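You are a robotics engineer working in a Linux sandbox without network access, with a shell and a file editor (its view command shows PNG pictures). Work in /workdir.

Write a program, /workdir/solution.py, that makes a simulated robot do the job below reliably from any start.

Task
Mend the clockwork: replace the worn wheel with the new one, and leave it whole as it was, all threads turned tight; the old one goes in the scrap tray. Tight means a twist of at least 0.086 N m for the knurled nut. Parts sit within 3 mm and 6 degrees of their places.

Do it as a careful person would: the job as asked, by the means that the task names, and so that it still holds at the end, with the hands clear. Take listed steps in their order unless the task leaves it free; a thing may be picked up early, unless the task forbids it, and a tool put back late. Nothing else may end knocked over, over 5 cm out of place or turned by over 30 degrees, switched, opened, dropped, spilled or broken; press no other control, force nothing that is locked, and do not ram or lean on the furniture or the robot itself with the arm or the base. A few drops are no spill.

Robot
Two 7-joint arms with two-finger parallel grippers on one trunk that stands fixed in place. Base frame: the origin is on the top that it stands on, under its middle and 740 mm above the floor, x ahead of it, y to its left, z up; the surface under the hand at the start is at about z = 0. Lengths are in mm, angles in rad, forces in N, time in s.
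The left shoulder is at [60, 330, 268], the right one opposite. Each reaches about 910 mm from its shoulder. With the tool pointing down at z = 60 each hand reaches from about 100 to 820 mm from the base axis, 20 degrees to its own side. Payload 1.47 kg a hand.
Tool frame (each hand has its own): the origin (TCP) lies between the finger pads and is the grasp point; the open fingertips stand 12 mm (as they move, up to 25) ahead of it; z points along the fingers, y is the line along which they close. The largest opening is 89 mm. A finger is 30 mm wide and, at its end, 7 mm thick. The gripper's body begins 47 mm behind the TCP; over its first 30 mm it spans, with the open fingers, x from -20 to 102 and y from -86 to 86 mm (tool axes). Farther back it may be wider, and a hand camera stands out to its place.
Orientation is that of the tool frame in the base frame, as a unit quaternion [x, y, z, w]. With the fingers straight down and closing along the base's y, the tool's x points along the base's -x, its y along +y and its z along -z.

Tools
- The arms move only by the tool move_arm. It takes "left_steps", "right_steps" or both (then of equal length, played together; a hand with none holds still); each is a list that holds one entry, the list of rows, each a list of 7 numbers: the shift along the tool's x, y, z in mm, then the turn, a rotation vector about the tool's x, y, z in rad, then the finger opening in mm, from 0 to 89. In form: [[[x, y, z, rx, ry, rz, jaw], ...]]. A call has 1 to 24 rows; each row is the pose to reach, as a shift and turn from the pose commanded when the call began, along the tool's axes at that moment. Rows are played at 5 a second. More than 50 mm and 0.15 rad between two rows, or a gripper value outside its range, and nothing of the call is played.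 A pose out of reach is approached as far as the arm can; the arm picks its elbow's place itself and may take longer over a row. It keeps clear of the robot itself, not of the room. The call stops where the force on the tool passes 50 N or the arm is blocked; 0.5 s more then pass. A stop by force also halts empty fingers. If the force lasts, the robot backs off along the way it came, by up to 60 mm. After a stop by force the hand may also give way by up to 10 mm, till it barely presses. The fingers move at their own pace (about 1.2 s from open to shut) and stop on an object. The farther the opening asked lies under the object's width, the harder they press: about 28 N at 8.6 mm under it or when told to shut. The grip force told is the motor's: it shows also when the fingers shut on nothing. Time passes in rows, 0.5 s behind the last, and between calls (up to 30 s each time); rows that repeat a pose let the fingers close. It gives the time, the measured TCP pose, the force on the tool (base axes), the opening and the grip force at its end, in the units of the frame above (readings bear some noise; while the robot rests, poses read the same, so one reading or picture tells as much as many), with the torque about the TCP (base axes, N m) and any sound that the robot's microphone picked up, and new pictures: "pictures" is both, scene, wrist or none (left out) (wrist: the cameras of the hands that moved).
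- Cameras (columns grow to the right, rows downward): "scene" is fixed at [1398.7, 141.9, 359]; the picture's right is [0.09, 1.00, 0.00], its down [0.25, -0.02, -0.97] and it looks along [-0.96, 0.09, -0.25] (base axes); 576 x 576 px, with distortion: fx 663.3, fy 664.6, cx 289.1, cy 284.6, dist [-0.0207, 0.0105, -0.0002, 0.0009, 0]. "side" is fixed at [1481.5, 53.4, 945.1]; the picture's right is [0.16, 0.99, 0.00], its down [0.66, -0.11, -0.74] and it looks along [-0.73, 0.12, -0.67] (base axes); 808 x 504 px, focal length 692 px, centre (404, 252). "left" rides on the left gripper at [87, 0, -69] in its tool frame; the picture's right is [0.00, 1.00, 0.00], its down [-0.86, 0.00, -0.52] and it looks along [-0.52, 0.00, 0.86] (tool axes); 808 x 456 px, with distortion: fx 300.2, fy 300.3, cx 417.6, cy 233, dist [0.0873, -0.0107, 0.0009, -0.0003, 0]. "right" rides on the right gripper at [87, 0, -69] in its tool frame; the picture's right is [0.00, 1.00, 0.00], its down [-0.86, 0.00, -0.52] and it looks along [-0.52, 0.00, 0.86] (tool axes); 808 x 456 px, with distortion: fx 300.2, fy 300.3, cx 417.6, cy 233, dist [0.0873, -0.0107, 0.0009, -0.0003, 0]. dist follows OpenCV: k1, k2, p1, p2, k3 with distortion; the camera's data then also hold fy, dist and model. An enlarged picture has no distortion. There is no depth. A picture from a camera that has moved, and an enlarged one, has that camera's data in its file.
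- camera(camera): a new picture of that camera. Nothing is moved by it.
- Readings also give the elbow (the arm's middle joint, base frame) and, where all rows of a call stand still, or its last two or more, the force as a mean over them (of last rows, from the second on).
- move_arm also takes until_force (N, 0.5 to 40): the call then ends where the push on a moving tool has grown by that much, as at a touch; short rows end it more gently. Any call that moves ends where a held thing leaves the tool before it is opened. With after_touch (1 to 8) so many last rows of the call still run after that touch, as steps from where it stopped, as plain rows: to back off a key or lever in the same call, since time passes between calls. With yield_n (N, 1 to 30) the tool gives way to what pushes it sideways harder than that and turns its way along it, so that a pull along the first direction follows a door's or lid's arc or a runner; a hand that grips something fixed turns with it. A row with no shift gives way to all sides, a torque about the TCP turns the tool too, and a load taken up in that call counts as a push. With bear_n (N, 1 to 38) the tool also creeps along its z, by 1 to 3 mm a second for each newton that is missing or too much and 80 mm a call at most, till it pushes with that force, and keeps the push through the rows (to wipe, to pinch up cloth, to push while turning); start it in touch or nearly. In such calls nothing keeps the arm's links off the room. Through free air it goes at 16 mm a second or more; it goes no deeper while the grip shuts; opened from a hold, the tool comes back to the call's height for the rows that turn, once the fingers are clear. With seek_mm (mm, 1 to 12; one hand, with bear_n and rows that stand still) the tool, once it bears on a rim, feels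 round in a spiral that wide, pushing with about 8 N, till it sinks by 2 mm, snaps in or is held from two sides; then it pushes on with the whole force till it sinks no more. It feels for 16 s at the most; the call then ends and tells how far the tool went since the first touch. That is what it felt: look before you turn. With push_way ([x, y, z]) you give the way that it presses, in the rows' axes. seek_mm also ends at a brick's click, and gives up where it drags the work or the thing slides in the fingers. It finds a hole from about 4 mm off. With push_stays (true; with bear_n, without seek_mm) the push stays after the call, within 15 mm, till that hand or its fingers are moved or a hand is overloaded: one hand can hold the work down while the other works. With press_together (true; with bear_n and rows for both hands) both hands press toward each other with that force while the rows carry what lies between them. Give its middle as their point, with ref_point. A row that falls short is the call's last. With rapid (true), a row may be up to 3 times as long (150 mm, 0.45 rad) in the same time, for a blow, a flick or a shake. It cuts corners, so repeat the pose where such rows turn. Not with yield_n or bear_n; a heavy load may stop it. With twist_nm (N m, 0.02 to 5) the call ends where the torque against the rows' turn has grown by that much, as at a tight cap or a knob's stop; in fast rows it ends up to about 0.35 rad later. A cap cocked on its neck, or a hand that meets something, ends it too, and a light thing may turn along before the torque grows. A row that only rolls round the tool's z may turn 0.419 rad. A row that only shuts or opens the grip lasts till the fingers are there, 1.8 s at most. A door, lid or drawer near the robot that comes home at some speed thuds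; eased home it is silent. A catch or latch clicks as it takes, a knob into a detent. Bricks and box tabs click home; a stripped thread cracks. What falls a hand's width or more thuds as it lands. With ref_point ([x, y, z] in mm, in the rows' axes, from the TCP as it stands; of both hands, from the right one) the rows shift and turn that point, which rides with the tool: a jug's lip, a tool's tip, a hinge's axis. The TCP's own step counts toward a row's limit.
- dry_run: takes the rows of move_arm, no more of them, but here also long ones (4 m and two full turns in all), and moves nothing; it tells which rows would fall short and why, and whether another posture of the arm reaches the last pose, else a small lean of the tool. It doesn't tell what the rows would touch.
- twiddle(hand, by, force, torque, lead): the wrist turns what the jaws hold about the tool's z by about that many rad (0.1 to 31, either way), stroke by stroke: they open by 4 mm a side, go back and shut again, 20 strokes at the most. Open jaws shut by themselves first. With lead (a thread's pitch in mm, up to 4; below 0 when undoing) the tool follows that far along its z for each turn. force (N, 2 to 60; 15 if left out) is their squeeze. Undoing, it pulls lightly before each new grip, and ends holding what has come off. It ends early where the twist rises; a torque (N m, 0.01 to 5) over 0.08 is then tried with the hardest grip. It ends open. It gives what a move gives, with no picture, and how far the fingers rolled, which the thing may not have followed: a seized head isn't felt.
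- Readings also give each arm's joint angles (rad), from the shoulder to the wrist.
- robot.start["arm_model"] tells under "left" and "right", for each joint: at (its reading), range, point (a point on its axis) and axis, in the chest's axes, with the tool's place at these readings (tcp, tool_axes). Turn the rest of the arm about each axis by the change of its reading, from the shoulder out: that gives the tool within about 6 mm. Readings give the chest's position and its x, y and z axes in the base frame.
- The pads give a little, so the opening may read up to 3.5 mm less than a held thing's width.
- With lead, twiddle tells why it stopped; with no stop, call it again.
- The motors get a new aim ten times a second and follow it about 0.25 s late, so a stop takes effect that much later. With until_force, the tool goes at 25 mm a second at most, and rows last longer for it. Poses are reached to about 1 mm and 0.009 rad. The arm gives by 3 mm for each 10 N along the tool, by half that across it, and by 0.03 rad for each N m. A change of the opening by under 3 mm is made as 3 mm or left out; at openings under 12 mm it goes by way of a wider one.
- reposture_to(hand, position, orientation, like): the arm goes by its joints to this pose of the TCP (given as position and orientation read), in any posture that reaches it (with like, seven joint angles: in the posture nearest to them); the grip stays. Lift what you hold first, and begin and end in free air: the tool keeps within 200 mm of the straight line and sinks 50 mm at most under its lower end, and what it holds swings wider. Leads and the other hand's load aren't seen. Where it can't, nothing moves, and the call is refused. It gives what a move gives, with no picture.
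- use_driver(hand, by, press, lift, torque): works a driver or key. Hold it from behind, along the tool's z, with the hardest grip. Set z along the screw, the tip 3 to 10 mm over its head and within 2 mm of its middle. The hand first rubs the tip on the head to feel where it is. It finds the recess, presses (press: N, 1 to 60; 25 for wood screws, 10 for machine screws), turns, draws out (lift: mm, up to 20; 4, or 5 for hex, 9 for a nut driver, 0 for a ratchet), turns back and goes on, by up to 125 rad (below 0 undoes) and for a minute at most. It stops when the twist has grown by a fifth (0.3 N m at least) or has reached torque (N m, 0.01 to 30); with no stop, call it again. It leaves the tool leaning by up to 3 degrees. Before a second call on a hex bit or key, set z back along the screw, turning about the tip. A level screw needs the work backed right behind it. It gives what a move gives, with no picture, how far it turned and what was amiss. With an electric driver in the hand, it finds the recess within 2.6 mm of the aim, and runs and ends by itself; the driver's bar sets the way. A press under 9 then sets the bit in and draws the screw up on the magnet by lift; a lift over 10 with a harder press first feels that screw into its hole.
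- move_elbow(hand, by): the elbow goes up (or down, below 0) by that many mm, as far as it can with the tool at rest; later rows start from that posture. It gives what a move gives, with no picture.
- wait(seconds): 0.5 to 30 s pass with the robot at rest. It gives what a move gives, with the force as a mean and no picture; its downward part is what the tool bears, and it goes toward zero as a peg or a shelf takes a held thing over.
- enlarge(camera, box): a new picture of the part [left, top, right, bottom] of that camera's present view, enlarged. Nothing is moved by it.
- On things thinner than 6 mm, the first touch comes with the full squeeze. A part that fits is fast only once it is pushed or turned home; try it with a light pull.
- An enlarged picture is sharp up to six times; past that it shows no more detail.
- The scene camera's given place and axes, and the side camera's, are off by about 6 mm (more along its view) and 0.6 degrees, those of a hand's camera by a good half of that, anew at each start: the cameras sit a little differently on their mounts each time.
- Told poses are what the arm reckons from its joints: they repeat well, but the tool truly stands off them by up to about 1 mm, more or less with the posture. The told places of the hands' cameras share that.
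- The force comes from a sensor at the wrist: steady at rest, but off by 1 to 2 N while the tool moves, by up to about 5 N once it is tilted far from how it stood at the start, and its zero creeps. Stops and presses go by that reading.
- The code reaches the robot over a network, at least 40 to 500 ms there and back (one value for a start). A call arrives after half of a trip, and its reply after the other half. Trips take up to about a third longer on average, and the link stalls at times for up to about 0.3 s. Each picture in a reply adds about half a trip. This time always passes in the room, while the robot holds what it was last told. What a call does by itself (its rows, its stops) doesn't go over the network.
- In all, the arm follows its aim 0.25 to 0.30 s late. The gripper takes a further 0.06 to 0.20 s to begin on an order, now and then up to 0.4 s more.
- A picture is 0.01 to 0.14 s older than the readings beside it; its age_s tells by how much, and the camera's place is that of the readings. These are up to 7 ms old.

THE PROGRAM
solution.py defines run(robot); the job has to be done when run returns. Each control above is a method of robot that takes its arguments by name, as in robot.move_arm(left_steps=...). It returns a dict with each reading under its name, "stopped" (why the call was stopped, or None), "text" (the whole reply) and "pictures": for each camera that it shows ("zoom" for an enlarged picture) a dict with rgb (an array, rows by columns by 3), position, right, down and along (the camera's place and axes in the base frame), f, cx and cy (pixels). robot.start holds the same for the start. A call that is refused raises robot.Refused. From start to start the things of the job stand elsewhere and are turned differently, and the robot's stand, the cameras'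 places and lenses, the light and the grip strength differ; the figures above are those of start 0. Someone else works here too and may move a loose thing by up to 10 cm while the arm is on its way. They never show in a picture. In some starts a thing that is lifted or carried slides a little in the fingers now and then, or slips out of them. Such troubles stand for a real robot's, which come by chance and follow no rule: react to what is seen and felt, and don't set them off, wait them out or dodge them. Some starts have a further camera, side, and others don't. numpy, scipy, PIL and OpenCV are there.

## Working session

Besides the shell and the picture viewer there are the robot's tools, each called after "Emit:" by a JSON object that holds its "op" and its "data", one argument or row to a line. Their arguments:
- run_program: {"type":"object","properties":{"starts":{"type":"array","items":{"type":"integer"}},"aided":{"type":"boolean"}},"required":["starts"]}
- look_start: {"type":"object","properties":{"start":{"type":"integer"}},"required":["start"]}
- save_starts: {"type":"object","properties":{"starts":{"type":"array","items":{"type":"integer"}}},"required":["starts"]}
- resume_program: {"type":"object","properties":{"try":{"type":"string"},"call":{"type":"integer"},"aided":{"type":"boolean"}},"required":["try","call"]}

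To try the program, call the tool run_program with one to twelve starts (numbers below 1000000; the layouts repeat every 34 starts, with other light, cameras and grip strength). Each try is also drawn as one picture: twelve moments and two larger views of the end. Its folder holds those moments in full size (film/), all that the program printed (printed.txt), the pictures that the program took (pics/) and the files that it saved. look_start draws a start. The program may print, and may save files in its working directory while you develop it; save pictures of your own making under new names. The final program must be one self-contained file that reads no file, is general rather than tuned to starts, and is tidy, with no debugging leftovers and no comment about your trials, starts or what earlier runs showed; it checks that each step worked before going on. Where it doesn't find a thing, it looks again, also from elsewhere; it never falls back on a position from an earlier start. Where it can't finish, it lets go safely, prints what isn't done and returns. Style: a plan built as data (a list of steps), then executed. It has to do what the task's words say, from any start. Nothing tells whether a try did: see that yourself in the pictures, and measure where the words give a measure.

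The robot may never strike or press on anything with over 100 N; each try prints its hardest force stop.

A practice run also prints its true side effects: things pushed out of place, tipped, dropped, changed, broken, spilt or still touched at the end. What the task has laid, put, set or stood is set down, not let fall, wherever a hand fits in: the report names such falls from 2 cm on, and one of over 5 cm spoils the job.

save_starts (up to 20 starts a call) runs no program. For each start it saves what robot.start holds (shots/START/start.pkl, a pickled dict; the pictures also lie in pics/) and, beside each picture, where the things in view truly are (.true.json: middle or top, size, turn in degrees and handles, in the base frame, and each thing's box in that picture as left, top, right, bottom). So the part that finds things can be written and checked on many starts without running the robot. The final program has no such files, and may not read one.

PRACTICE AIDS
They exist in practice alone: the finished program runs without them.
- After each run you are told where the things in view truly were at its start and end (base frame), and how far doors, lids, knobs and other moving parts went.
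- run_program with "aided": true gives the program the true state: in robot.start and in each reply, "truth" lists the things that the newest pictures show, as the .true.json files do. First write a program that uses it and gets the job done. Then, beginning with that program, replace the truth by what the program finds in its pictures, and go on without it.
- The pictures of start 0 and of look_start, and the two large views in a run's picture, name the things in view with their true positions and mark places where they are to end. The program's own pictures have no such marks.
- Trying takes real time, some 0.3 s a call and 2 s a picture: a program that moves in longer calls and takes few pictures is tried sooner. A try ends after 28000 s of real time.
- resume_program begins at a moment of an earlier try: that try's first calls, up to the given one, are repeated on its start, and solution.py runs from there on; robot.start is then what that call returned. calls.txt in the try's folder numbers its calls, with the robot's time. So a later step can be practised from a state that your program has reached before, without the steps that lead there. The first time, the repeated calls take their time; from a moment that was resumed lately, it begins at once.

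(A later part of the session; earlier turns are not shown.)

```bash
cd /workdir && ls && wc -l src/*.py && cat mk.sh tb.sh lg.sh l1.sh && cat src/c_job.py
```

```text
dsv.py
ex1.py
ex2.py
ex3.py
head.py
l1.sh
lg.sh
lib.py
mk.sh
mont.py
pics
pr.sh
runs
shots
solution.py
src
src_v1
src_v2
src_v3
src_v4
start0
summ.py
t.py
t1.py
t2.py
t3.py
t4.py
t5.py
t6.py
t7.py
t8.py
tb.sh
v
vis0.py
x
  607 src/a_sight.py
  170 src/b_hand.py
  702 src/c_job.py
  105 src/z_dev.py
 1584 total
#!/bin/bash
cd /workdir
if [ "$1" = final ]; then cat src/a_sight.py src/b_hand.py src/c_job.py > solution.py; else cat src/a_sight.py src/b_hand.py src/c_job.py src/z_dev.py > solution.py; fi
python3 -c "import solution" && rm -f log.txt; wc -l solution.py
#!/bin/bash
# tb.sh experiment.py state.pkl... : dev build that goes on from saved states (_D, in order)
cd /workdir; ./mk.sh >/dev/null; e=$1; shift
python3 - "$@" <<'PY' >> solution.py
import sys, base64
print("import base64\n_D = [pickle.loads(base64.b64decode(b)) for b in %r]" % [base64.b64encode(open(f, 'rb').read()).decode() for f in sys.argv[1:]])
print("def _mine(robot): return min(_D, key=lambda d: np.linalg.norm(d['aim'][0] - robot.start['left_position']))")
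PY
cat $e >> solution.py; python3 -c "import solution" && rm -f log.txt
#!/bin/bash
# lg.sh runprefix [pattern]
for d in runs/$1*; do echo "== $d $(tail -1 $d/calls.txt)"; grep -E "${2:-TROUBLE|STOP|SOUND|JOINTS|False \[|inhand}" $d/log.txt | sed 's/array//g; s/np.float64//g; s/  */ /g' | cut -c1-${3:-170}; done
#!/bin/bash
sed 's/array//g; s/np.float64//g; s/  */ /g' /workdir/runs/$1*/log.txt | grep -E "${2:-.}" | cut -c1-${3:-150}


# --------------------------------------------------------------------- job

CLEAR = 142.0  # the empty hand passes over everything with its TCP this high
BERTH, HEADROOM = 20.0, 14.0  # what a load keeps from other things, sideways and upwards
ROOM = 10.5  # the fingers open by this much about a part, and are told to shut by as much under it
STROKE = 170.0  # a turn of the wrist that keeps the camera on the free side
MOST_TILT = 67.0  # of the hand, just over the table
UPRIGHT = 70.0  # a part whose axis rises more steeply stands
OPEN_TABLE = (-350, -110)  # left of the board, where the hand has room to tilt
TIGHT = 0.1  # N m, with a margin over what is asked
GRIP_TURNS = (0, -90, -45, -135, -180, 45, 90, 135)
MISSES = [(0, 0), (0, 0), (-1.2, 0), (1.2, 0), (0, 1.2), (0, -1.2)]
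SURVEY_VIEWS = [(-30, -110), (-130, -140), (50, -140)]
JEWEL_VIEWS = [(-40, -20, 250, -90), (40, -20, 250, 0), (4, 0, 160, 0),
               (4, 0, 160, -90), (4, 0, 160, -180), (4, 0, 250, -180)]


class Job:
    def __init__(self, robot):
        self.robot, self.hand = robot, Hand(robot, 'left')
        arbor = Pin((24, 0))
        self.parts = {part.name: part for part in (
            Part('near nut', NUT, Pin((-92, 0))), Part('far nut', NUT, Pin((92, 0))),
            Part('bridge', BRIDGE, Pin((0, 0))), Part('escape wheel', ESCAPE, Pin((54, 0))),
            Part('worn wheel', WORN, arbor), Part('new wheel', WHEEL, arbor, 'loose'))}
        self.mount, self.gains = np.zeros(6), np.ones(3)
        self.board = self.clock = self.tray = self.ground = self.hold = None
        self.strays, self.baulks, self.sides = [], [], cycle((-90, 0, -180))
        self.first_view = View(robot.start['pictures']['left']), self.hand.position, self.hand.axes

    # Looking

    def look(self):
        return View(self.robot.camera(camera='left')['pictures']['left'], self.mount, self.gains)

    def zoom(self, centre, half, yaw=0.0):
        """An enlarged picture of a level rectangle."""
        view, position, axes = self.first_view
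        u, v = np.array([[-1, 1, 1, -1], [-1, -1, 1, 1]]) * np.reshape(half, (2, 1))
        corners = (Frame(centre, yaw).at(u, v, centre[2]) - self.hand.position) @ self.hand.axes
        pixels = view.remount(self.mount).pixels(corners @ axes.T + position)
        size = np.array(view.rgb.shape[1::-1])
        span = size * np.clip((np.ptp(pixels, axis=0) / size).max(), 1 / 6, 1)
        low = np.clip((pixels.min(0) + pixels.max(0) - span) / 2, 0, size - span)
        reply = self.robot.enlarge(camera='left', box=np.r_[low, np.minimum(low + span, size)].tolist())
        return View(reply['pictures']['zoom'], self.mount, self.gains)

    def sight(self, kind, near, reach):
        """The top of an upright part, taken to be level with `near`; None if it isn't there."""
        yaw = bearing(self.hand.axes[:, 0])
        if kind is BRIDGE:
            view = self.zoom(near, (JEWELS[-1] + reach + 5, reach + 5), yaw)
            level = near[2] + JEWEL_TOP - kind.seat
            jewels = find_jewels(view, level_with(near, level), yaw, reach)
            if jewels is None:
                return None
            way, top = np.polyfit(jewels[1], view.on_plane(jewels[0], level), 1)
            return Sighting(level_with(top, near[2]), bearing(way), view.eye)
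        view = self.zoom(near, (reach + 8, reach + 8), yaw)
        top, score = find_rings(view, near, kind.rings, reach)
        least = 0.6 if kind is NUT else 0.32 if self.clock.beyond(near, PLINTH) < 0 else 0.42
        return Sighting(top, yaw, view.eye) if score > least else None

    def sight_rest(self, part, near, like=None):
        view = self.zoom(near, (50, 45), bearing(self.hand.axes[:, 0]) + 90)
        large = [block for block in self.blocks(part) if max(block.half) > NUT.radius]
        return Silhouette(view, part.kind, near, self.ground.level(near), self.hand.fingers(), large).fit(like)

    def survey(self, views=SURVEY_VIEWS):
        """Look over the whole work from high up."""
        for u, v in views:
            axes = pointing_down(self.clock.yaw - 90)
            self.travel(self.hand.within_reach(self.clock.at(u, v, 340), axes), axes)
            if self.take_in(self.look()):
                return
        raise Trouble('the board and the clockwork are not to be seen')

    def take_in(self, view):
        board = find_board(view)
        clock = board and find_plate(view, board)
        if not clock:
            return False
        known = self.clock
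        if not known or apart(clock.origin, known.origin) > 4 or abs(wrap(clock.yaw - known.yaw)) > 2:
            self.clock = clock
        self.board, self.ground = board, Ground(view, board, self.clock)
        self.tray = find_tray(view, board.origin, 280)
        self.strays = self.ground.strays(self.blocks() + self.tray_blocks())
        return True

    def track_clock(self):
        """Measure the clockwork's place anew, since it is loose."""
        for u in (19, 10, 28):
            self.travel(self.clock.at(u, 0, 150), pointing_down(self.clock.yaw))
            clock = fit_plate(self.look(), self.clock)
            if clock:
                self.clock = clock
                return
            self.survey()
        raise Trouble("the clockwork's plate is not to be seen")

    def sight_on_pin(self, part):
        """The top of a part that is on its pin, however high; None if it isn't there."""
        self.hand.jaw = part.kind.width + ROOM
        self.track_clock()
        seat = self.clock.at(*part.pin.seen, part.kind.seat)
        self.travel(seat + 55 * UP, pointing_down(self.clock.yaw))
        found = self.sight(part.kind, seat, 10)
        if not found or part.pin.held is None:
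            return found and found.top
        rise = (seat - found.top)[:2] @ found.slant[:2] / (found.slant[:2] @ found.slant[:2])
        top = found.top + rise * found.slant
        if apart(top, seat) > 2.5 or rise < -3:
            return None
        return top if rise > 2 else found.top

    def pinpoint(self, part):
        """Look at a loose part from two heights, for its exact place. False if it doesn't stand there."""
        kind, top, yaw, sightings = part.kind, part.top, part.yaw, []
        self.hand.jaw = kind.width + ROOM
        if kind is not BRIDGE:
            poses = [(top + kind.depth * UP, pointing_down(self.clock.yaw + turn)) for turn in GRIP_TURNS]
            yaw = bearing(poses[self.handiest(part, poses, self.hand.jaw)][1][:, 0])
        for height, reach in ((115, 22), (55, 8)):
            self.travel(top + height * UP, pointing_down(yaw))
            found = self.sight(kind, top, reach)
            if not found:
                return False
            top, yaw = found.top, found.yaw
            sightings.append(found)
        first, last = sightings
        gap, closing = (last.top - first.top)[:2], (first.slant - last.slant)[:2]
        rise = gap @ closing / (closing @ closing)
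        foot = top[2] + rise - kind.height
        level = min((0.0, BOARD_TOP), key=lambda z: abs(foot - z))
        if kind is BRIDGE and abs(foot - level) > 2.5:  # one end may be propped up
            level = np.clip(foot, 0, 2 * BOARD_TOP)
        if abs(foot - level) > 4.5 or np.linalg.norm(gap - rise * closing) > 1.5:
            return False
        part.top, part.yaw = top + (level + kind.height - top[2]) * last.slant, yaw
        return True

    def candidates(self, part):
        """The top and yaw of whatever looks like this part, from one viewpoint after another."""
        for view in SURVEY_VIEWS:
            self.survey([view])
            yield from self.ground.likely_places(part, self.blocks(part))

    def search(self, part):
        """Find a part that isn't where it was thought to be, and have it stand upright."""
        for part.top, part.yaw in self.candidates(part):
            if (part.kind is BRIDGE or self.stand_up(part)) and self.pinpoint(part):
                part.state = 'loose'
                return
        raise Trouble(f'the {part.name} is not to be found')

    def shift_in_hand(self):
        """How far the held part seems to have moved since it was gripped, in the tool's frame."""
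        hand, hold = self.hand, self.hold
        self.check_hold()
        top = hand.position + hand.axes @ hold.top
        found = self.sight(hold.part.kind, top, 8)
        return (found.top - top) @ hand.axes if found else np.full(3, np.inf)

    # Moving and gripping

    def blocks(self, but=None):
        """The room taken by the clockwork, the leaflet and the parts, but for one."""
        clock = self.clock
        blocks = [Block(clock, PLINTH, PLATE_TOP), Block(clock, (75, 28), WHEEL.entry)]
        for top in (60, 120, 190, 260):
            middle = clock.at(0, LEAFLET_FOOT + (top - 60) / 3 + 100, 0)
            blocks.append(Block(Frame(middle, clock.yaw), (310, 100), top))
        for part in self.parts.values():
            pin = Frame(clock.at(*part.pin.seen, 0), clock.yaw)
            if part.kind is NUT:
                blocks.append(Block(pin, (8, 8), NUT.entry))
            if part is not but and part.state == 'seated':
                blocks.append(Block(pin, part.kind.half, part.kind.seat))
            if part is not but and part.state == 'loose' and part.top is not None:
                blocks.append(Block(Frame(part.top, part.yaw), part.kind.half, part.top[2]))
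        return blocks

    def tray_blocks(self):
        return [Block(self.tray, TRAY, TRAY_RIM)] if self.tray else []

    def obstacles(self, part):
        """All that the hand has to keep off while it deals with this part."""
        strays = [stray for stray in self.strays if not stray.under(part.top, 0)]
        return self.blocks(part) + self.tray_blocks() + strays + [Block(self.board, BOARD, BOARD_TOP)]

    def handiest(self, part, poses, opening):
        """Which of these poses within reach is the first where the hand is least crowded."""
        obstacles, shape = self.obstacles(part), hand_shape(opening)
        crowding = [sum(block.covers(position + shape @ axes.T).sum() for block in obstacles)
                    for position, axes in poses]
        for index in np.argsort(crowding, kind='stable'):
            if self.hand.posture(*poses[index]) is not None:
                return index
        raise Trouble(f'there is no room or reach for the {part.name}')

    def route(self, goal):
        """The corners of a short way for the load that runs as little as it can over the clockwork."""
        clock, span = self.clock, PLINTH + self.hold.part.kind.radius
        start, goal = level_with(self.hand.aim, 0), level_with(goal, 0)
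        side, front = span + BERTH + 2
        lane = [clock.at(np.clip(clock.of(end)[0], -side, side), -front, 0) for end in (start, goal)]

        def cost(corners):
            over = (clock.beyond(np.linspace(corners[:-1], corners[1:], 30), span) < 0).mean(0)
            return np.linalg.norm(np.diff(corners, axis=0), axis=1) @ (1 + 4 * over)

        return min((np.array([start, *via, goal]) for via in ([], lane[:1], lane[1:], lane)), key=cost)

    def low_way(self, goal, axes):
        """Rows that keep the load just over what it passes, so that a fall would be a short one."""
        hand, hold = self.hand, self.hold
        rows = hand.sweep(self.route(goal), axes, 15)
        obstacles, shape, heights = self.obstacles(hold.part), hand_shape(hold.width), []
        for point, turned, _ in rows:
            points = point + np.vstack([shape @ turned.T, hold.outline(turned)])
            below = np.max([block.top * block.under(points, BERTH) for block in obstacles], axis=0)
            heights.append((below + HEADROOM - points[:, 2]).max())
        heights[0], heights[-1] = max(heights[0], hand.aim[2]), max(heights[-1], goal[2])
        ramps = 25 * np.abs(np.subtract.outer(range(len(rows)), range(len(rows))))
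        return [(level_with(point, z), turned, jaw)
                for (point, turned, jaw), z in zip(rows, (heights - ramps).max(1))]

    def travel(self, position, axes):
        """Go to a pose: with an empty hand high over everything, with a load as low as is safe."""
        hand, step = self.hand, 20 if self.hold else 40
        if apart(position, hand.aim) > 6 or np.abs(axes - hand.aim_axes).max() > 0.1:
            ends = [level_with(end, max(end[2], CLEAR)) for end in (hand.aim, position)]
            way = self.low_way(position, axes) if self.hold else hand.sweep(ends, axes, step)
            hand.follow(hand.line(way[0][0], hand.aim_axes, step) + way)
            if way[-1][0][2] == position[2]:
                return
        hand.move(position, axes, step)

    def still_holds(self):
        return self.hold and abs(self.hand.width - self.hold.width) <= 3

    def check_hold(self):
        if not self.still_holds():
            raise Trouble(f'the {self.hold.part.name} is not between the fingers')

    def descend(self, part, position, slack=1.5):
        """Lower the open fingers about a part. One that baulks them twice is pushed clear."""
        hand = self.hand
        if not hand.feel(position[2], 4, 4):
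            return
        if hand.position[2] < position[2] + slack:
            return hand.nudge(UP)
        again = any(apart(part.top, place) < 10 for place in self.baulks)
        self.baulks.append(part.top)
        if again and part.state != 'seated' and part.kind is not BRIDGE:
            self.push_clear(part)
        raise Trouble(f'the fingers met something on their way to the {part.name}')
< truncated lines 320-434 >
...position - hand.axes @ foot, 0)
                hand.nudge(error - 4 * UP, wrap(self.clock.yaw - bearing(hand.axes[:, 0])) / 2)
            rest = hand.force
            met = hand.feel(tip - 7, 0.7 if kind is NUT else 1.2, 3)
            depth = kind.entry - (hand.position + hand.axes @ foot)[2]
            if (1.2 < depth < 4) if kind is NUT else (not met or depth > 4):
                return rest
            hand.move(level_with(hand.aim, tip + 12), step=5)
        raise Trouble(f'the {part.name} does not go over its pin')

    def slide_home(self, part, rest):
        hand, kind = self.hand, part.kind
        home = kind.seat - (hand.axes @ self.hold.top)[2]
        if not hand.follow_pin(home + 4, rest):
            hand.feel(home - 3, 1, 5)
        high = hand.position[2] - home
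        if high > 2 and high - np.linalg.norm(self.shift_in_hand()) > 2:
            hand.follow_pin(kind.entry + 4 + kind.height + kind.depth, rest)
            raise Trouble(f'the {part.name} does not go down to its seat')

    # Parts that have tipped over

    def look_round(self, part):
        """How a part rests, as seen from one side after another. None if it isn't there."""
        self.hand.jaw = 2 * (part.kind.radius + ROOM)
        for turn in islice(self.sides, 3):
            position, axes = level_with(part.top, 150), pointing_down(self.clock.yaw + turn)
            if self.hand.posture(position, axes) is not None:
                self.travel(position, axes)
                rest = self.sight_rest(part, part.top - part.kind.waist * UP)
                if rest:
                    return rest
        return None

    def push_clear(self, part):
        """Push a part that the fingers can't get round towards open ground, with their shut tips."""
        hand, clock, radius = self.hand, self.clock, part.kind.radius
        centre = level_with(part.top, self.ground.level(part.top) + 6)
        walls = [block for block in self.obstacles(part) if block.top > centre[2]]
        ways = [clock.axes @ turn_about(UP, turn)[:, 0] for turn in range(0, 360, 10)]
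        ways = [way for way in ways if clock.of(centre + 50 * way)[1] > -200
                and not any(block.under(centre + 40 * way, radius + 8) for block in walls)]
        choices = [(way, turn_about(clock.axes[:, 0], lean) @ pointing_down(bearing(way) + turn))
                   for lean in (0, 22) for way in ways for turn in (0, 90, 180, 270)]
        poses = [(centre - (radius + 20) * way - 25 * axes[:, 2], axes) for way, axes in choices]
        index = self.handiest(part, poses, 0)
        (way, axes), (start, _) = choices[index], poses[index]
        self.release('lost')
        hand.jaw, part.state = 3, 'lost'
        self.travel(start + 40 * UP, axes)
        if hand.feel(start[2], 4, 3):
            hand.nudge(2 * UP)
        hand.play(hand.line(hand.aim + 55 * way, axes, 5), until_force=3)
        hand.nudge(-5 * way)

    def stand_up(self, part):
        """Turn a round part upright, a grip at a time. False if it isn't there."""
        for _ in range(5):
            rest = self.look_round(part)
            if not rest:
                return False
            part.top = level_with(rest.waist, self.ground.level(rest.waist) + part.kind.height)
            if rest.rise > UPRIGHT:
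                return True
            self.grip_waist(part, rest)
            self.set_down_raised()
        return False

    def grip_waist(self, part, rest):
        """Lift a lying part by its widest section. It may roll, so it is watched to the last."""
        hand, kind = self.hand, part.kind
        waist = np.array([min(kind.radius - 21, 0), 0, 17])
        ways = [pointing_down(rest.heading + turn) for turn in (0, 180)]
        axes = ways[self.handiest(part, [(rest.waist - way @ waist, way) for way in ways], hand.jaw)]
        self.travel(rest.waist - axes @ waist + 50 * UP, axes)
        for height in (35, 0):
            rest = self.sight_rest(part, rest.waist, rest)
            if not rest or rest.rise > UPRIGHT:
                raise Trouble(f'the {part.name} has moved')
            axes = turn_about(UP, np.clip(wrap(rest.heading - bearing(axes[:, 0]), 180), -15, 15)) @ axes
            position = rest.waist - axes @ waist
            position[2] = max(position[2], self.ground.level(position) + 28)
            hand.play(hand.line(position + height * UP, axes, 15))
            if height:
                self.descend(part, position, 6)
        self.shut_on(part, 2 * kind.radius)
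        self.carry(Hold(part, (rest.top - hand.position) @ hand.axes, rest.up @ hand.axes, hand.width))
        hand.move(hand.aim + HEADROOM * UP, step=5)

    def set_down_raised(self):
        """Set a lying part down on the open table, its top raised as far as the hand can tilt.

        The hand tilts only with its camera's side up. A part that is held the
        other way round is set down as it is, ready for a better grip.
        """
        hand, hold = self.hand, self.hold
        tilt = min(np.degrees(np.arccos(-hold.up[2])), MOST_TILT)
        axes = pointing_down(self.clock.yaw - 180) @ turn_about((0, 1, 0), tilt)
        if hold.up[0] < -0.25:
            axes = pointing_down(self.clock.yaw)
        spots = self.ground.free_spots(np.array([55, 55]), 0, hand.shoulder)
        spots.sort(key=lambda spot: apart(spot, self.clock.at(*OPEN_TABLE, 0)))
        spot, _ = self.pick_spot([(spot, axes) for spot in spots])
        upright = pointing_down(bearing(axes[:, 0]))
        self.travel(self.resting_place(spot, upright) + 20 * UP, upright)
        self.lower(spot, axes)
        self.release('lost', 2 * ROOM)

    # Threads

    def regrip(self, part, centre, yaw):
        """Let go of a nut, roll the wrist to this yaw and grip it again."""
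        hand = self.hand
        wide, axes = part.kind.width + ROOM, pointing_down(yaw)
        rows = [(hand.aim, hand.aim_axes, wide), (centre, hand.aim_axes, wide)]
        rows += [(centre, rolled, wide) for _, rolled, _ in hand.line(centre, axes, 40, 0.38)]
        hand.play(rows + [(centre, axes, part.kind.width - ROOM)])
        if abs(hand.width - part.kind.width) > 3:
            raise Trouble(f'the {part.name} is not between the fingers')

    def roll(self, angle, rise, **options):
        """Turn the gripped nut. Returns whether the turn was stopped, and a better guess of its axis."""
        hand = self.hand
        centre = hand.aim + rise * UP
        stopped = hand.play(hand.line(centre, turn_about(UP, angle) @ hand.aim_axes, 40, 0.38), **options)
        return bool(stopped), centre + np.clip(0.08 * level_with(hand.force, 0), -0.4, 0.4)

    def unscrew(self, part):
        hand, lead = self.hand, PITCH * STROKE / 360
        centre = hand.aim
        for _ in range(24):
            self.regrip(part, centre, self.clock.yaw - STROKE)
            _, centre = self.roll(STROKE, lead)
            if centre[2] > NUT.seat + NUT.depth + 3.2:
                if not hand.feel(centre[2] + 6, 1, 2):
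                    return
                hand.play([(centre, hand.aim_axes, hand.jaw)])
        raise Trouble(f'the {part.name} does not come off')

    def screw_down(self, part):
        """Turn a nut that sits on its stud till it is tight."""
        hand, lead = self.hand, PITCH * STROKE / 360
        centre, lowest = hand.aim, NUT.seat + NUT.depth - 1
        part.state, self.hold = 'seated', None
        for _ in range(24):
            met, centre = self.roll(-STROKE, -lead if centre[2] > lowest else 0, twist_nm=TIGHT)
            self.regrip(part, centre, self.clock.yaw)
            if met and centre[2] < lowest + 2.5:
                break
        # A stop by twist rocks the wrist back, so the last stroke runs on till the pads slip.
        for _ in range(6):
            _, centre = self.roll(-STROKE, 0)
            twist = hand.twist
            hand.set_jaw(NUT.width + ROOM)
            if twist - hand.twist >= TIGHT:
                return
            self.regrip(part, centre, self.clock.yaw)
        raise Trouble(f'the {part.name} does not get tight')

    # The steps of the plan

    def get_ready(self):
        """Swing the right arm aside, and find the work with the left hand's camera."""
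        hand, other = self.hand, Hand(self.robot, 'right')
        arm = other.aim - other.shoulder
        swing = min(-15 - bearing(arm), 0)
        turns = [turn_about(UP, angle) for angle in np.linspace(0, swing, int(-swing / 3) + 2)[1:]]
        other.play([(other.shoulder + turn @ arm, turn @ other.aim_axes, other.jaw) for turn in turns])
        hand.move(level_with(hand.aim, max(hand.aim[2], 350)))
        green = np.vstack([green_points(View(picture)) for picture in self.robot.start['pictures'].values()])
        guesses = [np.median(green, axis=0)] if len(green) > 1000 else []
        for guess in guesses + [(x, y) for y in (150, -50, 300) for x in (450, 620)]:
            axes = pointing_down(-45)
            position = hand.within_reach(level_with(guess, 340), axes)
            hand.reposture(position, axes, hand.posture(position, axes))
            view = self.look()
            if find_board(view):
                self.gains = self.gains * board_gains(view)
                if self.take_in(View(view.picture, self.mount, self.gains)):
                    return
        raise Trouble('the clockwork is not to be found')

    def calibrate(self):
        """Learn how the camera truly sits on the hand."""
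        sightings = []
        for u, v, z, turn in JEWEL_VIEWS:
            self.travel(self.clock.at(u, v, z), pointing_down(self.clock.yaw + turn))
            middle = self.clock.at(0, 0, JEWEL_TOP)
            view = self.zoom(middle, (JEWELS[-1] + 20, 20), self.clock.yaw)
            jewels = find_jewels(view, middle, self.clock.yaw, 25)
            if jewels:
                sightings.append((view, *jewels))
        fit = len(sightings) >= 5 and fit_mount(sightings, self.clock)
        if not fit:
            self.survey()
            raise Trouble("the bridge's jewels are not seen well enough")
        self.mount, self.clock = fit

    def find_spare(self, name):
        part = self.parts[name]
        found = next(self.candidates(part), None)
        if not found:
            raise Trouble(f'the {name} is not to be found')
        part.top, part.yaw = found

    def set_aside(self, name):
        part = self.parts[name]
        if part.state != 'loose':
            self.survey()
            self.take(part)
            self.park()

    def survey_tray(self):
        for view in SURVEY_VIEWS:
            self.survey([view])
            if self.tray:
                return self.tray
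        raise Trouble('the scrap tray is not to be found')

    def is_in_tray(self, part):
        tray = self.survey_tray()
        return any(tray.beyond(top, TRAY) < 0 for top, _ in self.ground.likely_places(part, self.blocks(part)))

    def scrap(self, name):
        part, hand = self.parts[name], self.hand
        if part.state == 'scrapped':
            return
        middle = self.survey_tray().origin
        self.take(part)
        inward = level_with(hand.shoulder - middle, 0) / apart(hand.shoulder, middle)
        spot = level_with(middle + 10 * inward, self.ground.level(middle) + TRAY_FLOOR)
        for lean in (0, 10, 15, 20, 25, 30):
            axes = turn_about(np.cross(UP, inward), lean) @ pointing_down(self.clock.yaw - 45)
            joints = hand.posture(spot + 20 * UP - 35 * axes[:, 2], axes)
            if joints is not None and joints[1] < 0.9:
                break
        self.travel(self.resting_place(spot, axes) + 45 * UP, axes)
        tray = find_tray(self.look(), middle, 60)
        if not tray or apart(tray.origin, middle) > 15:
            raise Trouble('the scrap tray has moved')
        self.lower(spot, axes)
        self.release('lost')
        if not self.is_in_tray(part):
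            raise Trouble(f'the {name} is not in the scrap tray')
        part.state = 'scrapped'

    def put_on(self, name):
        """Set a part over its pin and down on its seat; screw it tight if it is a nut."""
        part = self.parts[name]
        self.survey()
        self.track_clock()
        self.take(part)
        rest = self.enter(part)
        if part.kind is NUT:
            self.screw_down(part)
        else:
            self.slide_home(part, rest)
        self.release('seated')
        top = self.sight_on_pin(part)
        if top is None or top[2] > part.kind.seat + 1:
            raise Trouble(f'the {name} is not down on its seat')

    def withdraw(self):
        self.travel(self.clock.at(-30, -110, 280), pointing_down(self.clock.yaw - 90))

    def let_go(self):
        """Set down what the hand holds, and draw the fingers back."""
        if self.still_holds():
            self.park()
        else:
            self.release('lost')

    def recover(self):
        """Free the hand after a step has gone wrong, and find out what has become of a lost part."""
        self.let_go()
        for part in self.parts.values():
            if part.state != 'lost':
                continue
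            if part.kind is WORN and self.is_in_tray(part):
                part.state = 'scrapped'
            elif self.sight_on_pin(part) is not None:
                part.state = 'seated'
            else:
                self.search(part)


PLAN = [
    ('find the clockwork', Job.get_ready),
    ('calibrate the hand camera', Job.calibrate),
    ('find the new wheel', Job.find_spare, 'new wheel'),
    ('unscrew the near nut', Job.set_aside, 'near nut'),
    ('unscrew the far nut', Job.set_aside, 'far nut'),
    ('lift off the bridge', Job.set_aside, 'bridge'),
    ('lift off the escape wheel', Job.set_aside, 'escape wheel'),
    ('put the worn wheel in the scrap tray', Job.scrap, 'worn wheel'),
    ('fit the new wheel', Job.put_on, 'new wheel'),
    ('refit the escape wheel', Job.put_on, 'escape wheel'),
    ('refit the bridge', Job.put_on, 'bridge'),
    ('screw the far nut tight', Job.put_on, 'far nut'),
    ('screw the near nut tight', Job.put_on, 'near nut'),
    ('take the hand clear', Job.withdraw),
]
TRIES = 10


def attempt(job, task, action, *arguments):
    """Do a step, freeing the hand and beginning anew after each trouble. True if it got done."""
    for again in range(TRIES):
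        try:
            if again:
                job.recover()
            action(job, *arguments)
            return True
        except (Trouble, job.robot.Refused) as trouble:
            print(f'{task}: {trouble}')
    return False


def run(robot):
    job = Job(robot)
    for index, step in enumerate(PLAN):
        if not attempt(job, *step):
            print('Not done:', '; '.join(task for task, *_ in PLAN[index:]))
            if job.clock:
                attempt(job, 'let go', Job.let_go)
                attempt(job, *PLAN[-1])
            return
    print('The clockwork is mended.')
```

```bash
cd /workdir && cat src/b_hand.py
```

```text
# ------------------------------------------------------------------ motion

SWIVEL = -0.45  # rad at the third joint: the elbow is up, and the shoulder's housing off the leaflet


class Trouble(Exception):
    """A step has gone wrong."""


class Hand:
    """One arm: its readings, the pose that it was last told, and its moves."""

    def __init__(self, robot, side):
        self.robot, self.side = robot, side
        self.read(robot.start)
        self.aim, self.aim_axes, self.jaw = self.position, self.axes, self.width
        model, chest = robot.start['arm_model'][side], np.array(robot.start['chest axes'])
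        self.model_joints = np.array(model['at'])
        self.model_pivots = robot.start['chest position'] + np.array(model['point']) @ chest
        self.model_spindles = np.array(model['axis']) @ chest
        self.model_tool = (robot.start['chest position'] + np.array(model['tcp']) @ chest,
                           (np.array(model['tool_axes']) @ chest).T)
        self.shoulder, self.ranges = self.model_pivots[0], np.array(model['range']).T

    def read(self, reply):
        self.position = np.array(reply[self.side + '_position'], float)
        self.axes = Rotation.from_quat(reply[self.side + '_orientation']).as_matrix()
        self.force = np.array(reply[self.side + '_contact_force'], float)
        self.twist = reply[self.side + '_wrist_torque'][2]
        self.width = reply[self.side + '_width']
        self.joints = reply[self.side + '_joint angles']
        return reply

    def play(self, poses, **options):
        """Go through (position, axes, opening) rows. Returns the reason of a stop, if any."""
        for first in range(0, len(poses), 24):
            rows = [[*(position - self.aim) @ self.aim_axes,
                     *Rotation.from_matrix(self.aim_axes.T @ axes).as_rotvec(), jaw]
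                    for position, axes, jaw in poses[first:first + 24]]
            steps = {self.side + '_steps': [np.array(rows).tolist()]}
            stopped = self.read(self.robot.move_arm(**steps, **options))['stopped']
            position, axes, self.jaw = poses[first:first + 24][-1]
            if not stopped:
                self.aim, self.aim_axes = position, axes
                continue
            way = position - self.aim
            if "row's line" in stopped and way.any():
                self.aim = self.aim + way * ((self.position - self.aim) @ way) / (way @ way)
            else:
                self.aim, self.aim_axes = self.position, self.axes
            if 'left the tool' in stopped:
                raise Trouble('it slipped out of the fingers')
            return stopped
        return None

    def line(self, position, axes, step, turn=0.14):
        """The rows of a straight move."""
        spin = Rotation.from_matrix(self.aim_axes.T @ axes).as_rotvec()
        count = max(int(np.ceil(max(np.linalg.norm(position - self.aim) / step, np.linalg.norm(spin) / turn))), 1)
        return [(self.aim + (position - self.aim) * share,
                 self.aim_axes @ Rotation.from_rotvec(spin * share).as_matrix(), self.jaw)
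                for share in np.arange(1, count + 1) / count]

    def sweep(self, corners, axes, step):
        """The rows of a move along a chain of points, turning the way that does not wind up the wrist."""
        run = np.r_[0, np.cumsum(np.linalg.norm(np.diff(corners, axis=0), axis=1))]
        before, after = bearing(corners[0] - self.shoulder), bearing(corners[-1] - self.shoulder)
        turn = wrap(bearing(axes[:, 0]) - after) - wrap(bearing(self.aim_axes[:, 0]) - before)
        turn += wrap(after - before)
        tilt = Rotation.from_matrix((turn_about(UP, turn) @ self.aim_axes).T @ axes)
        count = int(max(run[-1] / step, (np.radians(abs(turn)) + tilt.magnitude()) / 0.125)) + 1
        return [(np.array([np.interp(share * run[-1], run, line) for line in np.transpose(corners)]),
                 turn_about(UP, share * turn) @ self.aim_axes
                 @ Rotation.from_rotvec(share * tilt.as_rotvec()).as_matrix(), self.jaw)
                for share in np.linspace(0, 1, count + 1)]

    def move(self, position, axes=None, step=30.0):
        self.follow(self.line(position, self.aim_axes if axes is None else axes, step))

    def follow(self, rows):
        """Move through free air."""
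        stopped = self.play(rows + rows[-1:])
        if stopped or np.linalg.norm(self.position - self.aim) > 6:
            self.aim, self.aim_axes = self.position, self.axes
            raise Trouble(f'the {self.side} hand did not get where it was sent ({stopped or "out of reach"})')
        drift = Rotation.from_matrix(self.axes @ self.aim_axes.T).as_rotvec()
        self.aim = self.aim + 0.2 * (self.position - self.aim)
        self.aim_axes = Rotation.from_rotvec(0.2 * drift).as_matrix() @ self.aim_axes
        self.mind_elbow()

    def nudge(self, shift, turn=0.0):
        """Shift the aim a little, and turn it about the upright."""
        self.play([(self.aim + shift, turn_about(UP, turn) @ self.aim_axes, self.jaw)])

    def feel(self, z, step, force):
        """Go straight up or down to the height z. True if something was met on the way."""
        return bool(self.play(self.line(level_with(self.aim, z), self.aim_axes, step), until_force=force))

    def set_jaw(self, opening):
        self.play([(self.aim, self.aim_axes, opening)])

    def follow_pin(self, z, rest):
        """Slide the load along its pin to the height z, giving way sideways.

        `rest` is the force as read in free air. True if the way stays barred.
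        """
        stops = 0
        while abs(z - self.aim[2]) > 0.5 and stops < 3:
            push = level_with(self.force - rest, 0)
            if np.linalg.norm(push) > 1:
                self.nudge(np.clip(0.2 * push, -0.8, 0.8))
            stops += self.feel(self.aim[2] + np.clip(z - self.aim[2], -12, 12), 2.5, 7)
        return stops == 3

    def forward(self, joints):
        """The tool's pose at these joint angles, with each joint's pivot and axis."""
        turn, shift, pivots, spindles = np.eye(3), np.zeros(3), [], []
        for pivot, spindle, angle in zip(self.model_pivots, self.model_spindles, joints - self.model_joints):
            pivots.append(turn @ pivot + shift)
            spindles.append(turn @ spindle)
            own = Rotation.from_rotvec(spindle * angle).as_matrix()
            turn, shift = turn @ own, shift + turn @ (pivot - own @ pivot)
        return turn @ self.model_tool[0] + shift, turn @ self.model_tool[1], np.array(pivots), np.array(spindles)

    def posture(self, position, axes, like=(0, 0.2, SWIVEL, 1.4, 0, 1.2, 0)):
        """Joint angles for a pose, near to the ones given and with the same third; None if there are none."""
        joints, free = np.array(like), [0, 1, 3, 4, 5, 6]
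        for _ in range(100):
            tcp, tool, pivots, spindles = self.forward(joints)
            error = np.r_[(position - tcp) / 300, Rotation.from_matrix(axes @ tool.T).as_rotvec()]
            if np.linalg.norm(error) < 1e-3:
                spare = np.minimum(joints - self.ranges[0], self.ranges[1] - joints)
                return joints if spare.min() > 0.2 else None
            slope = np.c_[np.cross(spindles, tcp - pivots) / 300, spindles][free].T
            change = slope.T @ np.linalg.solve(slope @ slope.T + 1e-3 * np.eye(6), error)
            joints[free] += change * min(1, 0.3 / np.abs(change).max())
        return None

    def within_reach(self, position, axes):
        """The position, drawn in towards the shoulder till the arm has some reach to spare."""
        inward = level_with(self.shoulder - position, 0) / apart(self.shoulder, position)
        for step in range(0, 400, 20):
            if self.posture(position + (step - 20) * inward, axes) is not None:
                return position + step * inward
        raise Trouble('the place is out of reach')

    def fingers(self):
        """Corners that enclose each finger."""
        corners = np.array([(x, self.width / 2 + y, z) for x in (-17, 17)
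                            for y, z in ((-1, 27), (11, 27), (-1, -30), (40, -30))])
        return [self.position + corners * (1, side, 1) @ self.axes.T for side in (-1, 1)]

    def mind_elbow(self):
        """Bring the elbow back if it has strayed, in steps so small that the tool stays put."""
        while not -0.3 < self.joints[2] - SWIVEL < 0.15:
            like, astray = list(self.joints), self.joints[2] - SWIVEL
            like[2] -= np.clip(astray, -0.3, 0.3)
            joints = self.posture(self.aim, self.aim_axes, like)
            if joints is not None:
                self.reposture(self.aim, self.aim_axes, joints)
            if abs(self.joints[2] - SWIVEL) > abs(astray) - 0.05:
                return

    def reposture(self, position, axes, joints):
        """Go to a pose by the joints, ending near these angles."""
        self.read(self.robot.reposture_to(hand=self.side, position=position.tolist(), like=joints.tolist(),
                                          orientation=Rotation.from_matrix(axes).as_quat().tolist()))
        self.aim, self.aim_axes = position, axes
```

```bash
cd /workdir && sed -n 288,412p src/c_job.py; cat src/z_dev.py; cat x/e5.py
```

```text
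        hand = self.hand
        if hand.jaw < hand.width - 2:
            hand.set_jaw(hand.width + room)
        if self.hold:
            part, self.hold = self.hold.part, None
            part.state, part.yaw = state, bearing(hand.axes[:, 0])
        if hand.aim[2] < CLEAR:
            hand.move(hand.aim - 35 * hand.aim_axes[:, 2], step=12)

    def take(self, part):
        """Get a part into the hand, off its pin or off the table."""
        if part.state == 'seated':
            top = self.sight_on_pin(part)
            if top is not None:
                part.top = top
                return self.take_off(part)
            if part.pin.held is None:
                raise Trouble(f'the {part.name} is not to be seen in the clockwork')
        elif self.pinpoint(part):
            self.carry(self.grip(part, part.yaw))
            return self.hand.move(self.hand.aim + HEADROOM * UP, step=5)
        part.state = 'lost'
        raise Trouble(f'the {part.name} does not stand where it stood')

    def take_off(self, part):
        """Draw or unscrew a part off its pin. The first time, this teaches where the pin is."""
        hand, kind = self.hand, part.kind
        rest = hand.force
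        hold = self.grip(part, self.clock.yaw)
        if part.pin.held is None:
            part.pin.seen = self.clock.of(part.top)[:2]
            part.pin.held = self.clock.of(hand.position + hand.axes @ hold.top)[:2]
        if kind is NUT:
            self.unscrew(part)
            return self.carry(self.note_hold(part, hand.position - kind.depth * UP))
        self.carry(hold)
        if hand.follow_pin(kind.entry + 4 + kind.height + kind.depth, rest):
            hand.follow_pin(kind.seat + kind.depth, rest)
            self.release('seated')
            raise Trouble(f'the {part.name} is stuck on its pin')

    def resting_place(self, spot, axes):
        """Where the TCP is when the held part rests on this spot."""
        outline = self.hold.outline(axes)
        return spot - level_with(outline.mean(0), outline[:, 2].min())

    def lower(self, spot, axes):
        """Lower the held part till it rests on this spot."""
        hand, hold, goal = self.hand, self.hold, self.resting_place(spot, axes)
        self.travel(goal + 20 * UP, axes)
        self.check_hold()
        hand.feel(goal[2] - 5, 1.2, 3)
        early = hand.position[2] - goal[2]
        if early > 12 or early > 3 and np.linalg.norm(self.shift_in_hand()) < early / 2:
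            self.strays.append(Block(Frame(spot), (40, 40), TALLEST))
            raise Trouble(f'something is in the way of the {hold.part.name}')
        hold.part.top = level_with(hand.position + axes @ hold.top, spot[2] + hold.part.kind.height)

    def pick_spot(self, choices):
        """The first of these (spot, axes) that leaves the hand room to set its load down."""
        choices = choices[:450:3]
        poses = [(self.resting_place(spot, axes), axes) for spot, axes in choices]
        return choices[self.handiest(self.hold.part, poses, self.hold.width + 2 * ROOM)]

    def park(self):
        """Set the held part down on a free spot near its pin."""
        part = self.hold.part
        room, pin = np.maximum(part.kind.half + 18, 40), self.clock.at(*part.pin.seen, 0)
        spots = [(spot, turn) for turn in part.kind.turns
                 for spot in self.ground.free_spots(room, turn, self.hand.shoulder)]
        spots.sort(key=lambda choice: apart(choice[0], pin) + abs(choice[1]))
        self.lower(*self.pick_spot([(spot, pointing_down(self.clock.yaw + turn)) for spot, turn in spots]))
        self.release('loose')

    def enter(self, part):
        """Set the held part over the tip of its pin, feeling round for it if need be."""
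        hand, hold, kind = self.hand, self.hold, part.kind
        tip = kind.entry + kind.height + kind.depth
        for attempt, miss in enumerate(MISSES):
            pin = self.clock.at(*(part.pin.held + miss), 0)
            axes = pointing_down(self.clock.yaw)
            self.travel(level_with(pin, tip + 12), axes)
            shift = self.shift_in_hand()
            if np.linalg.norm(shift) > (2.5 if attempt else 1.2):
                raise Trouble(f'the {part.name} has slid between the fingers')
            foot = hold.top + shift - kind.height * hold.up
            for _ in range(2):
                error = level_with(pin - hand.position - hand.axes @ foot, 0)
                hand.nudge(error - 4 * UP, wrap(self.clock.yaw - bearing(hand.axes[:, 0])) / 2)
            rest = hand.force
            met = hand.feel(tip - 7, 0.7 if kind is NUT else 1.2, 3)
            depth = kind.entry - (hand.position + hand.axes @ foot)[2]
            if (1.2 < depth < 4) if kind is NUT else (not met or depth > 4):
                return rest
            hand.move(level_with(hand.aim, tip + 12), step=5)
        raise Trouble(f'the {part.name} does not go over its pin')

    def slide_home(self, part, rest):
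        hand, kind = self.hand, part.kind
        home = kind.seat - (hand.axes @ self.hold.top)[2]
        if not hand.follow_pin(home + 4, rest):
            hand.feel(home - 3, 1, 5)
        high = hand.position[2] - home
        if high > 2 and high - np.linalg.norm(self.shift_in_hand()) > 2:
            hand.follow_pin(kind.entry + 4 + kind.height + kind.depth, rest)
            raise Trouble(f'the {part.name} does not go down to its seat')

    # Parts that have tipped over

    def look_round(self, part):
        """How a part rests, as seen from one side after another. None if it isn't there."""
        self.hand.jaw = 2 * (part.kind.radius + ROOM)
        for turn in islice(self.sides, 3):
            position, axes = level_with(part.top, 150), pointing_down(self.clock.yaw + turn)
            if self.hand.posture(position, axes) is not None:
                self.travel(position, axes)
                rest = self.sight_rest(part, part.top - part.kind.waist * UP)
                if rest:
                    return rest
        return None

    def push_clear(self, part):
        """Push a part that the fingers can't get round towards open ground, with their shut tips."""
        hand, clock, radius = self.hand, self.clock, part.kind.radius
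        centre = level_with(part.top, self.ground.level(part.top) + 6)


# ---- dev tail
import sys, io, time, pickle, os
np.set_printoptions(precision=2, suppress=True, linewidth=220, legacy='1.25')
_LOG = open('log.txt', 'w'); _S = {'t': 0, 'n': 0}
def _log(*a):
    print('%4d %6.1f' % (_S['n'], _S['t']), *a, file=_LOG); _LOG.flush()
def _wrap(cls, name, after):
    if not hasattr(cls, name): return
    f = getattr(cls, name)
    def g(self, *a, **k):
        r = f(self, *a, **k)
        try: after(self, r, *a, **k)
        except Exception as e: _log('logfail', name, repr(e))
        return r
    setattr(cls, name, g)
def _rd(h, r, reply):
    _S['t'] = reply['clock']; h.reply = reply; _S['hand'] = h
    snd = [l for l in reply.get('text', '').split('\n') if any(w in l.lower() for w in ('sound', 'heard', 'thud', 'crack', 'click'))]
    if snd: _log('SOUND', snd)
    snd = [l for l in reply.get('text', '').split('\n') if 'leant' in l or 'hardest' in l and l != _S.get('hard')]
    for l in snd:
        if 'hardest' in l: _S['hard'] = l
    if snd: _log('STOP-LEANT', snd, h.joints)
    if h.side == 'left' and _S['n'] > 4 and (not -1.1 < h.joints[2] < 0.3 or h.joints[1] > 1.0 or h.joints[0] < -0.1): _log('  JOINTS', h.joints, h.position)
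_wrap(Hand, 'read', _rd)
def _st(h): return 'p %s e %s F %s Tz %s w %s' % (h.position, h.position - h.aim, h.force, h.twist, h.width)
_wrap(Hand, 'feel', lambda h, r, z, s, f: _log('  feel to %.1f' % z, r, _st(h)))
_wrap(Hand, 'nudge', lambda h, r, s, t=0: _log('  nudge', s, round(t, 2), _st(h)))
_wrap(Hand, 'set_jaw', lambda h, r, o: _log('  jaw %.0f' % o, _st(h), 'gf', h.reply['left_finger_force']))
_wrap(Job, 'roll', lambda j, r, a, *b, **k: _log('  roll', r[0], 'yaw %.0f' % bearing(j.hand.axes[:, 0]), _st(j.hand), 'c', j.clock.of(r[1])))
_wrap(Job, 'track_clock', lambda j, r: _log(' clock', j.clock.origin[:2], round(j.clock.yaw, 2)))
_wrap(Job, 'sight', lambda j, r, k, near, *a: _log('  sight', None if r is None else (j.clock.of(r.top), (r.top - near) @ j.clock.axes, round(r.yaw, 1))))
_wrap(Job, 'shift_in_hand', lambda j, r: _log('  shift', j.hold.part.name, r))
_wrap(Job, 'note_hold', lambda j, r, p, t: _log('  hold', p.name, r.top, 'tilt', np.degrees(r.up[:2])))
_wrap(Job, 'take_off', lambda j, r, p: _log(' PIN', p.name, p.pin.seen, p.pin.held))
_wrap(Job, 'sight_on_pin', lambda j, r, p: _log(' onpin', p.name, None if r is None else (j.clock.of(r), j.clock.of(r)[:2] - p.pin.seen)))
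_wrap(Job, 'pinpoint', lambda j, r, p: _log(' pinpoint', p.name, r, p.top))
_wrap(Job, 'enter', lambda j, r, p: _log(' ENTERED', p.name, _st(j.hand)))
_wrap(Job, 'slide_home', lambda j, r, p, rest: _log(' HOME', p.name, 'off', j.clock.of(j.hand.position + j.hand.axes @ j.hold.top + 0.2 * level_with(j.hand.force - rest, 0)) - [*p.pin.held, p.kind.seat]))
_wrap(Job, 'lower', lambda j, r, spot, *a: _log(' lower', j.hold.part.name, j.clock.of(spot), _st(j.hand)))
_wrap(Job, 'sight_rest', lambda j, r, k, near, like=None: _log('  rest', r and (j.clock.of(r.waist), round(r.heading - j.clock.yaw), round(r.rise))))
_wrap(Job, 'handiest', lambda j, r, p, poses, o: _log('  handiest', r, 'of', len(poses), j.clock.of(poses[r][0])))
_wrap(Job, 'push_clear', lambda j, r, p: _log(' PUSHED', j.clock.of(p.top), j.clock.of(j.hand.position), j.hand.force))
_wrap(Job, 'is_in_tray', lambda j, r, p: _log(' in tray', r))
_wrap(Job, 'grip_waist', lambda j, r, p, rest: _log(' WAIST', j.hold.top, j.hold.up, j.hold.width))
_wrap(Job, 'set_down_raised', lambda j, r: _log(' RAISED', j.hand.joints))
_wrap(Ground, 'likely_places', lambda g, r, p, o: _log('  places', p.name, [g.clock.of(t)[:2] for t, _ in r]))
_rp = Hand.reposture
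def _repost(h, p, a, q):
    q0, t0 = h.joints, _S['t']; _rp(h, p, a, q)
    _log('  ELBOW', np.array(q0[:3]), np.array(h.joints[:3]), h.position - p, 'dt %.1f' % (_S['t'] - t0), h.reply['stopped'] or '')
Hand.reposture = _repost
_fr = find_rings
def find_rings(*a):
    r = _fr(*a); _log('   rings %.2f' % r[1]); return r
_print = print
def print(*a, **k):
    _print(*a, **k)
    if not k: _log('TROUBLE' if ':' in a[0] else 'SAID', *a, _st(_S['hand']))
_wrap(Job, 'low_way', lambda j, r, g, a: _log('  way', j.hold.part.name, ' '.join('%d,%d,%d' % (*j.clock.of(p)[:2], p[2] + j.hold.outline(x)[:, 2].min()) for p, x, _ in r[::2] + r[-1:])))
_wrap(Job, 'take_in', lambda j, r, v: _log('  strays', r, [(j.clock.of(b.frame.origin)[:2].round(), b.half.round()) for b in j.strays]))
_ft = find_tray
def find_tray(v, near, reach):
    r = _ft(v, near, reach)
    if reach < 100: _log('  traycheck', r and (r.origin - near)[:2])
    return r
_KINDS = dict(NUT=NUT, WHEEL=WHEEL, ESCAPE=ESCAPE, BRIDGE=BRIDGE)
def _save(j, tag):
    fr = lambda f: f and (f.origin, f.yaw)
    d = dict(n=_S['n'], mount=j.mount, gains=j.gains, board=fr(j.board), clock=fr(j.clock), tray=fr(j.tray),
             parts={k: (p.pin.seen, p.pin.held, p.state, p.top, p.yaw) for k, p in j.parts.items()},
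             aim=(j.hand.aim, j.hand.aim_axes, j.hand.jaw),
             first=({k: (v if k != 'rgb' else v.shape) for k, v in j.first_view[0].picture.items()}, j.first_view[1], j.first_view[2]))
    pickle.dump(d, open('state_%s.pkl' % tag, 'wb'))
def _load(robot, d, aim=True):
    pic = dict(d['first'][0]); pic['rgb'] = np.zeros(pic['rgb'], np.uint8)
    robot.start.setdefault('pictures', {})['left'] = pic
    j = Job(robot); j.first_view = (View(pic), *d['first'][1:])
    j.mount, j.gains = d['mount'], d['gains']
    j.board, j.clock, j.tray = [d[k] and Frame(*d[k]) for k in ('board', 'clock', 'tray')]
    for k, v in d['parts'].items():
        p = j.parts[k]; p.pin.seen, p.pin.held, p.state, p.top, p.yaw = v
    if aim: j.hand.aim, j.hand.aim_axes, j.hand.jaw = d['aim']; _S['n'] = d['n']
    return j
_att = attempt
def attempt(job, *step):
    _log('STEP', step[0])
    r = _att(job, *step)
    if step in PLAN: _save(job, PLAN.index(step) + 1)
    return r
class _Proxy:
    def __init__(s, robot): s._r = robot
    def __getattr__(s, k):
        v = getattr(s._r, k)
        if k in ('start', 'Refused'): return v
        def g(**kw):
            _S['n'] += 1; r = v(**kw)
            if r.get('stopped') and 'changed by as much' not in r['stopped'] and 'torque grew' not in r['stopped']: _log('STOP', r['stopped'])
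            return r
        return g
_run = run
def run(robot):
    _run(_Proxy(robot))
def run(robot):
    j = _load(_Proxy(robot), _D[0], False)
    part = j.parts['far nut']; part.state = 'lost'; part.pin.seen, part.pin.held = np.array([91.81, -0.45]), np.array([91.36, -0.25])
    part.top = j.clock.at(92, 0, 106)
    j.ground = None
    def step(job):
        if job.ground is None:
            job.survey(); raise Trouble('go: on')
        job.set_aside('far nut')
    attempt(j, 'far nut', step)
    attempt(j, *PLAN[-1])
```

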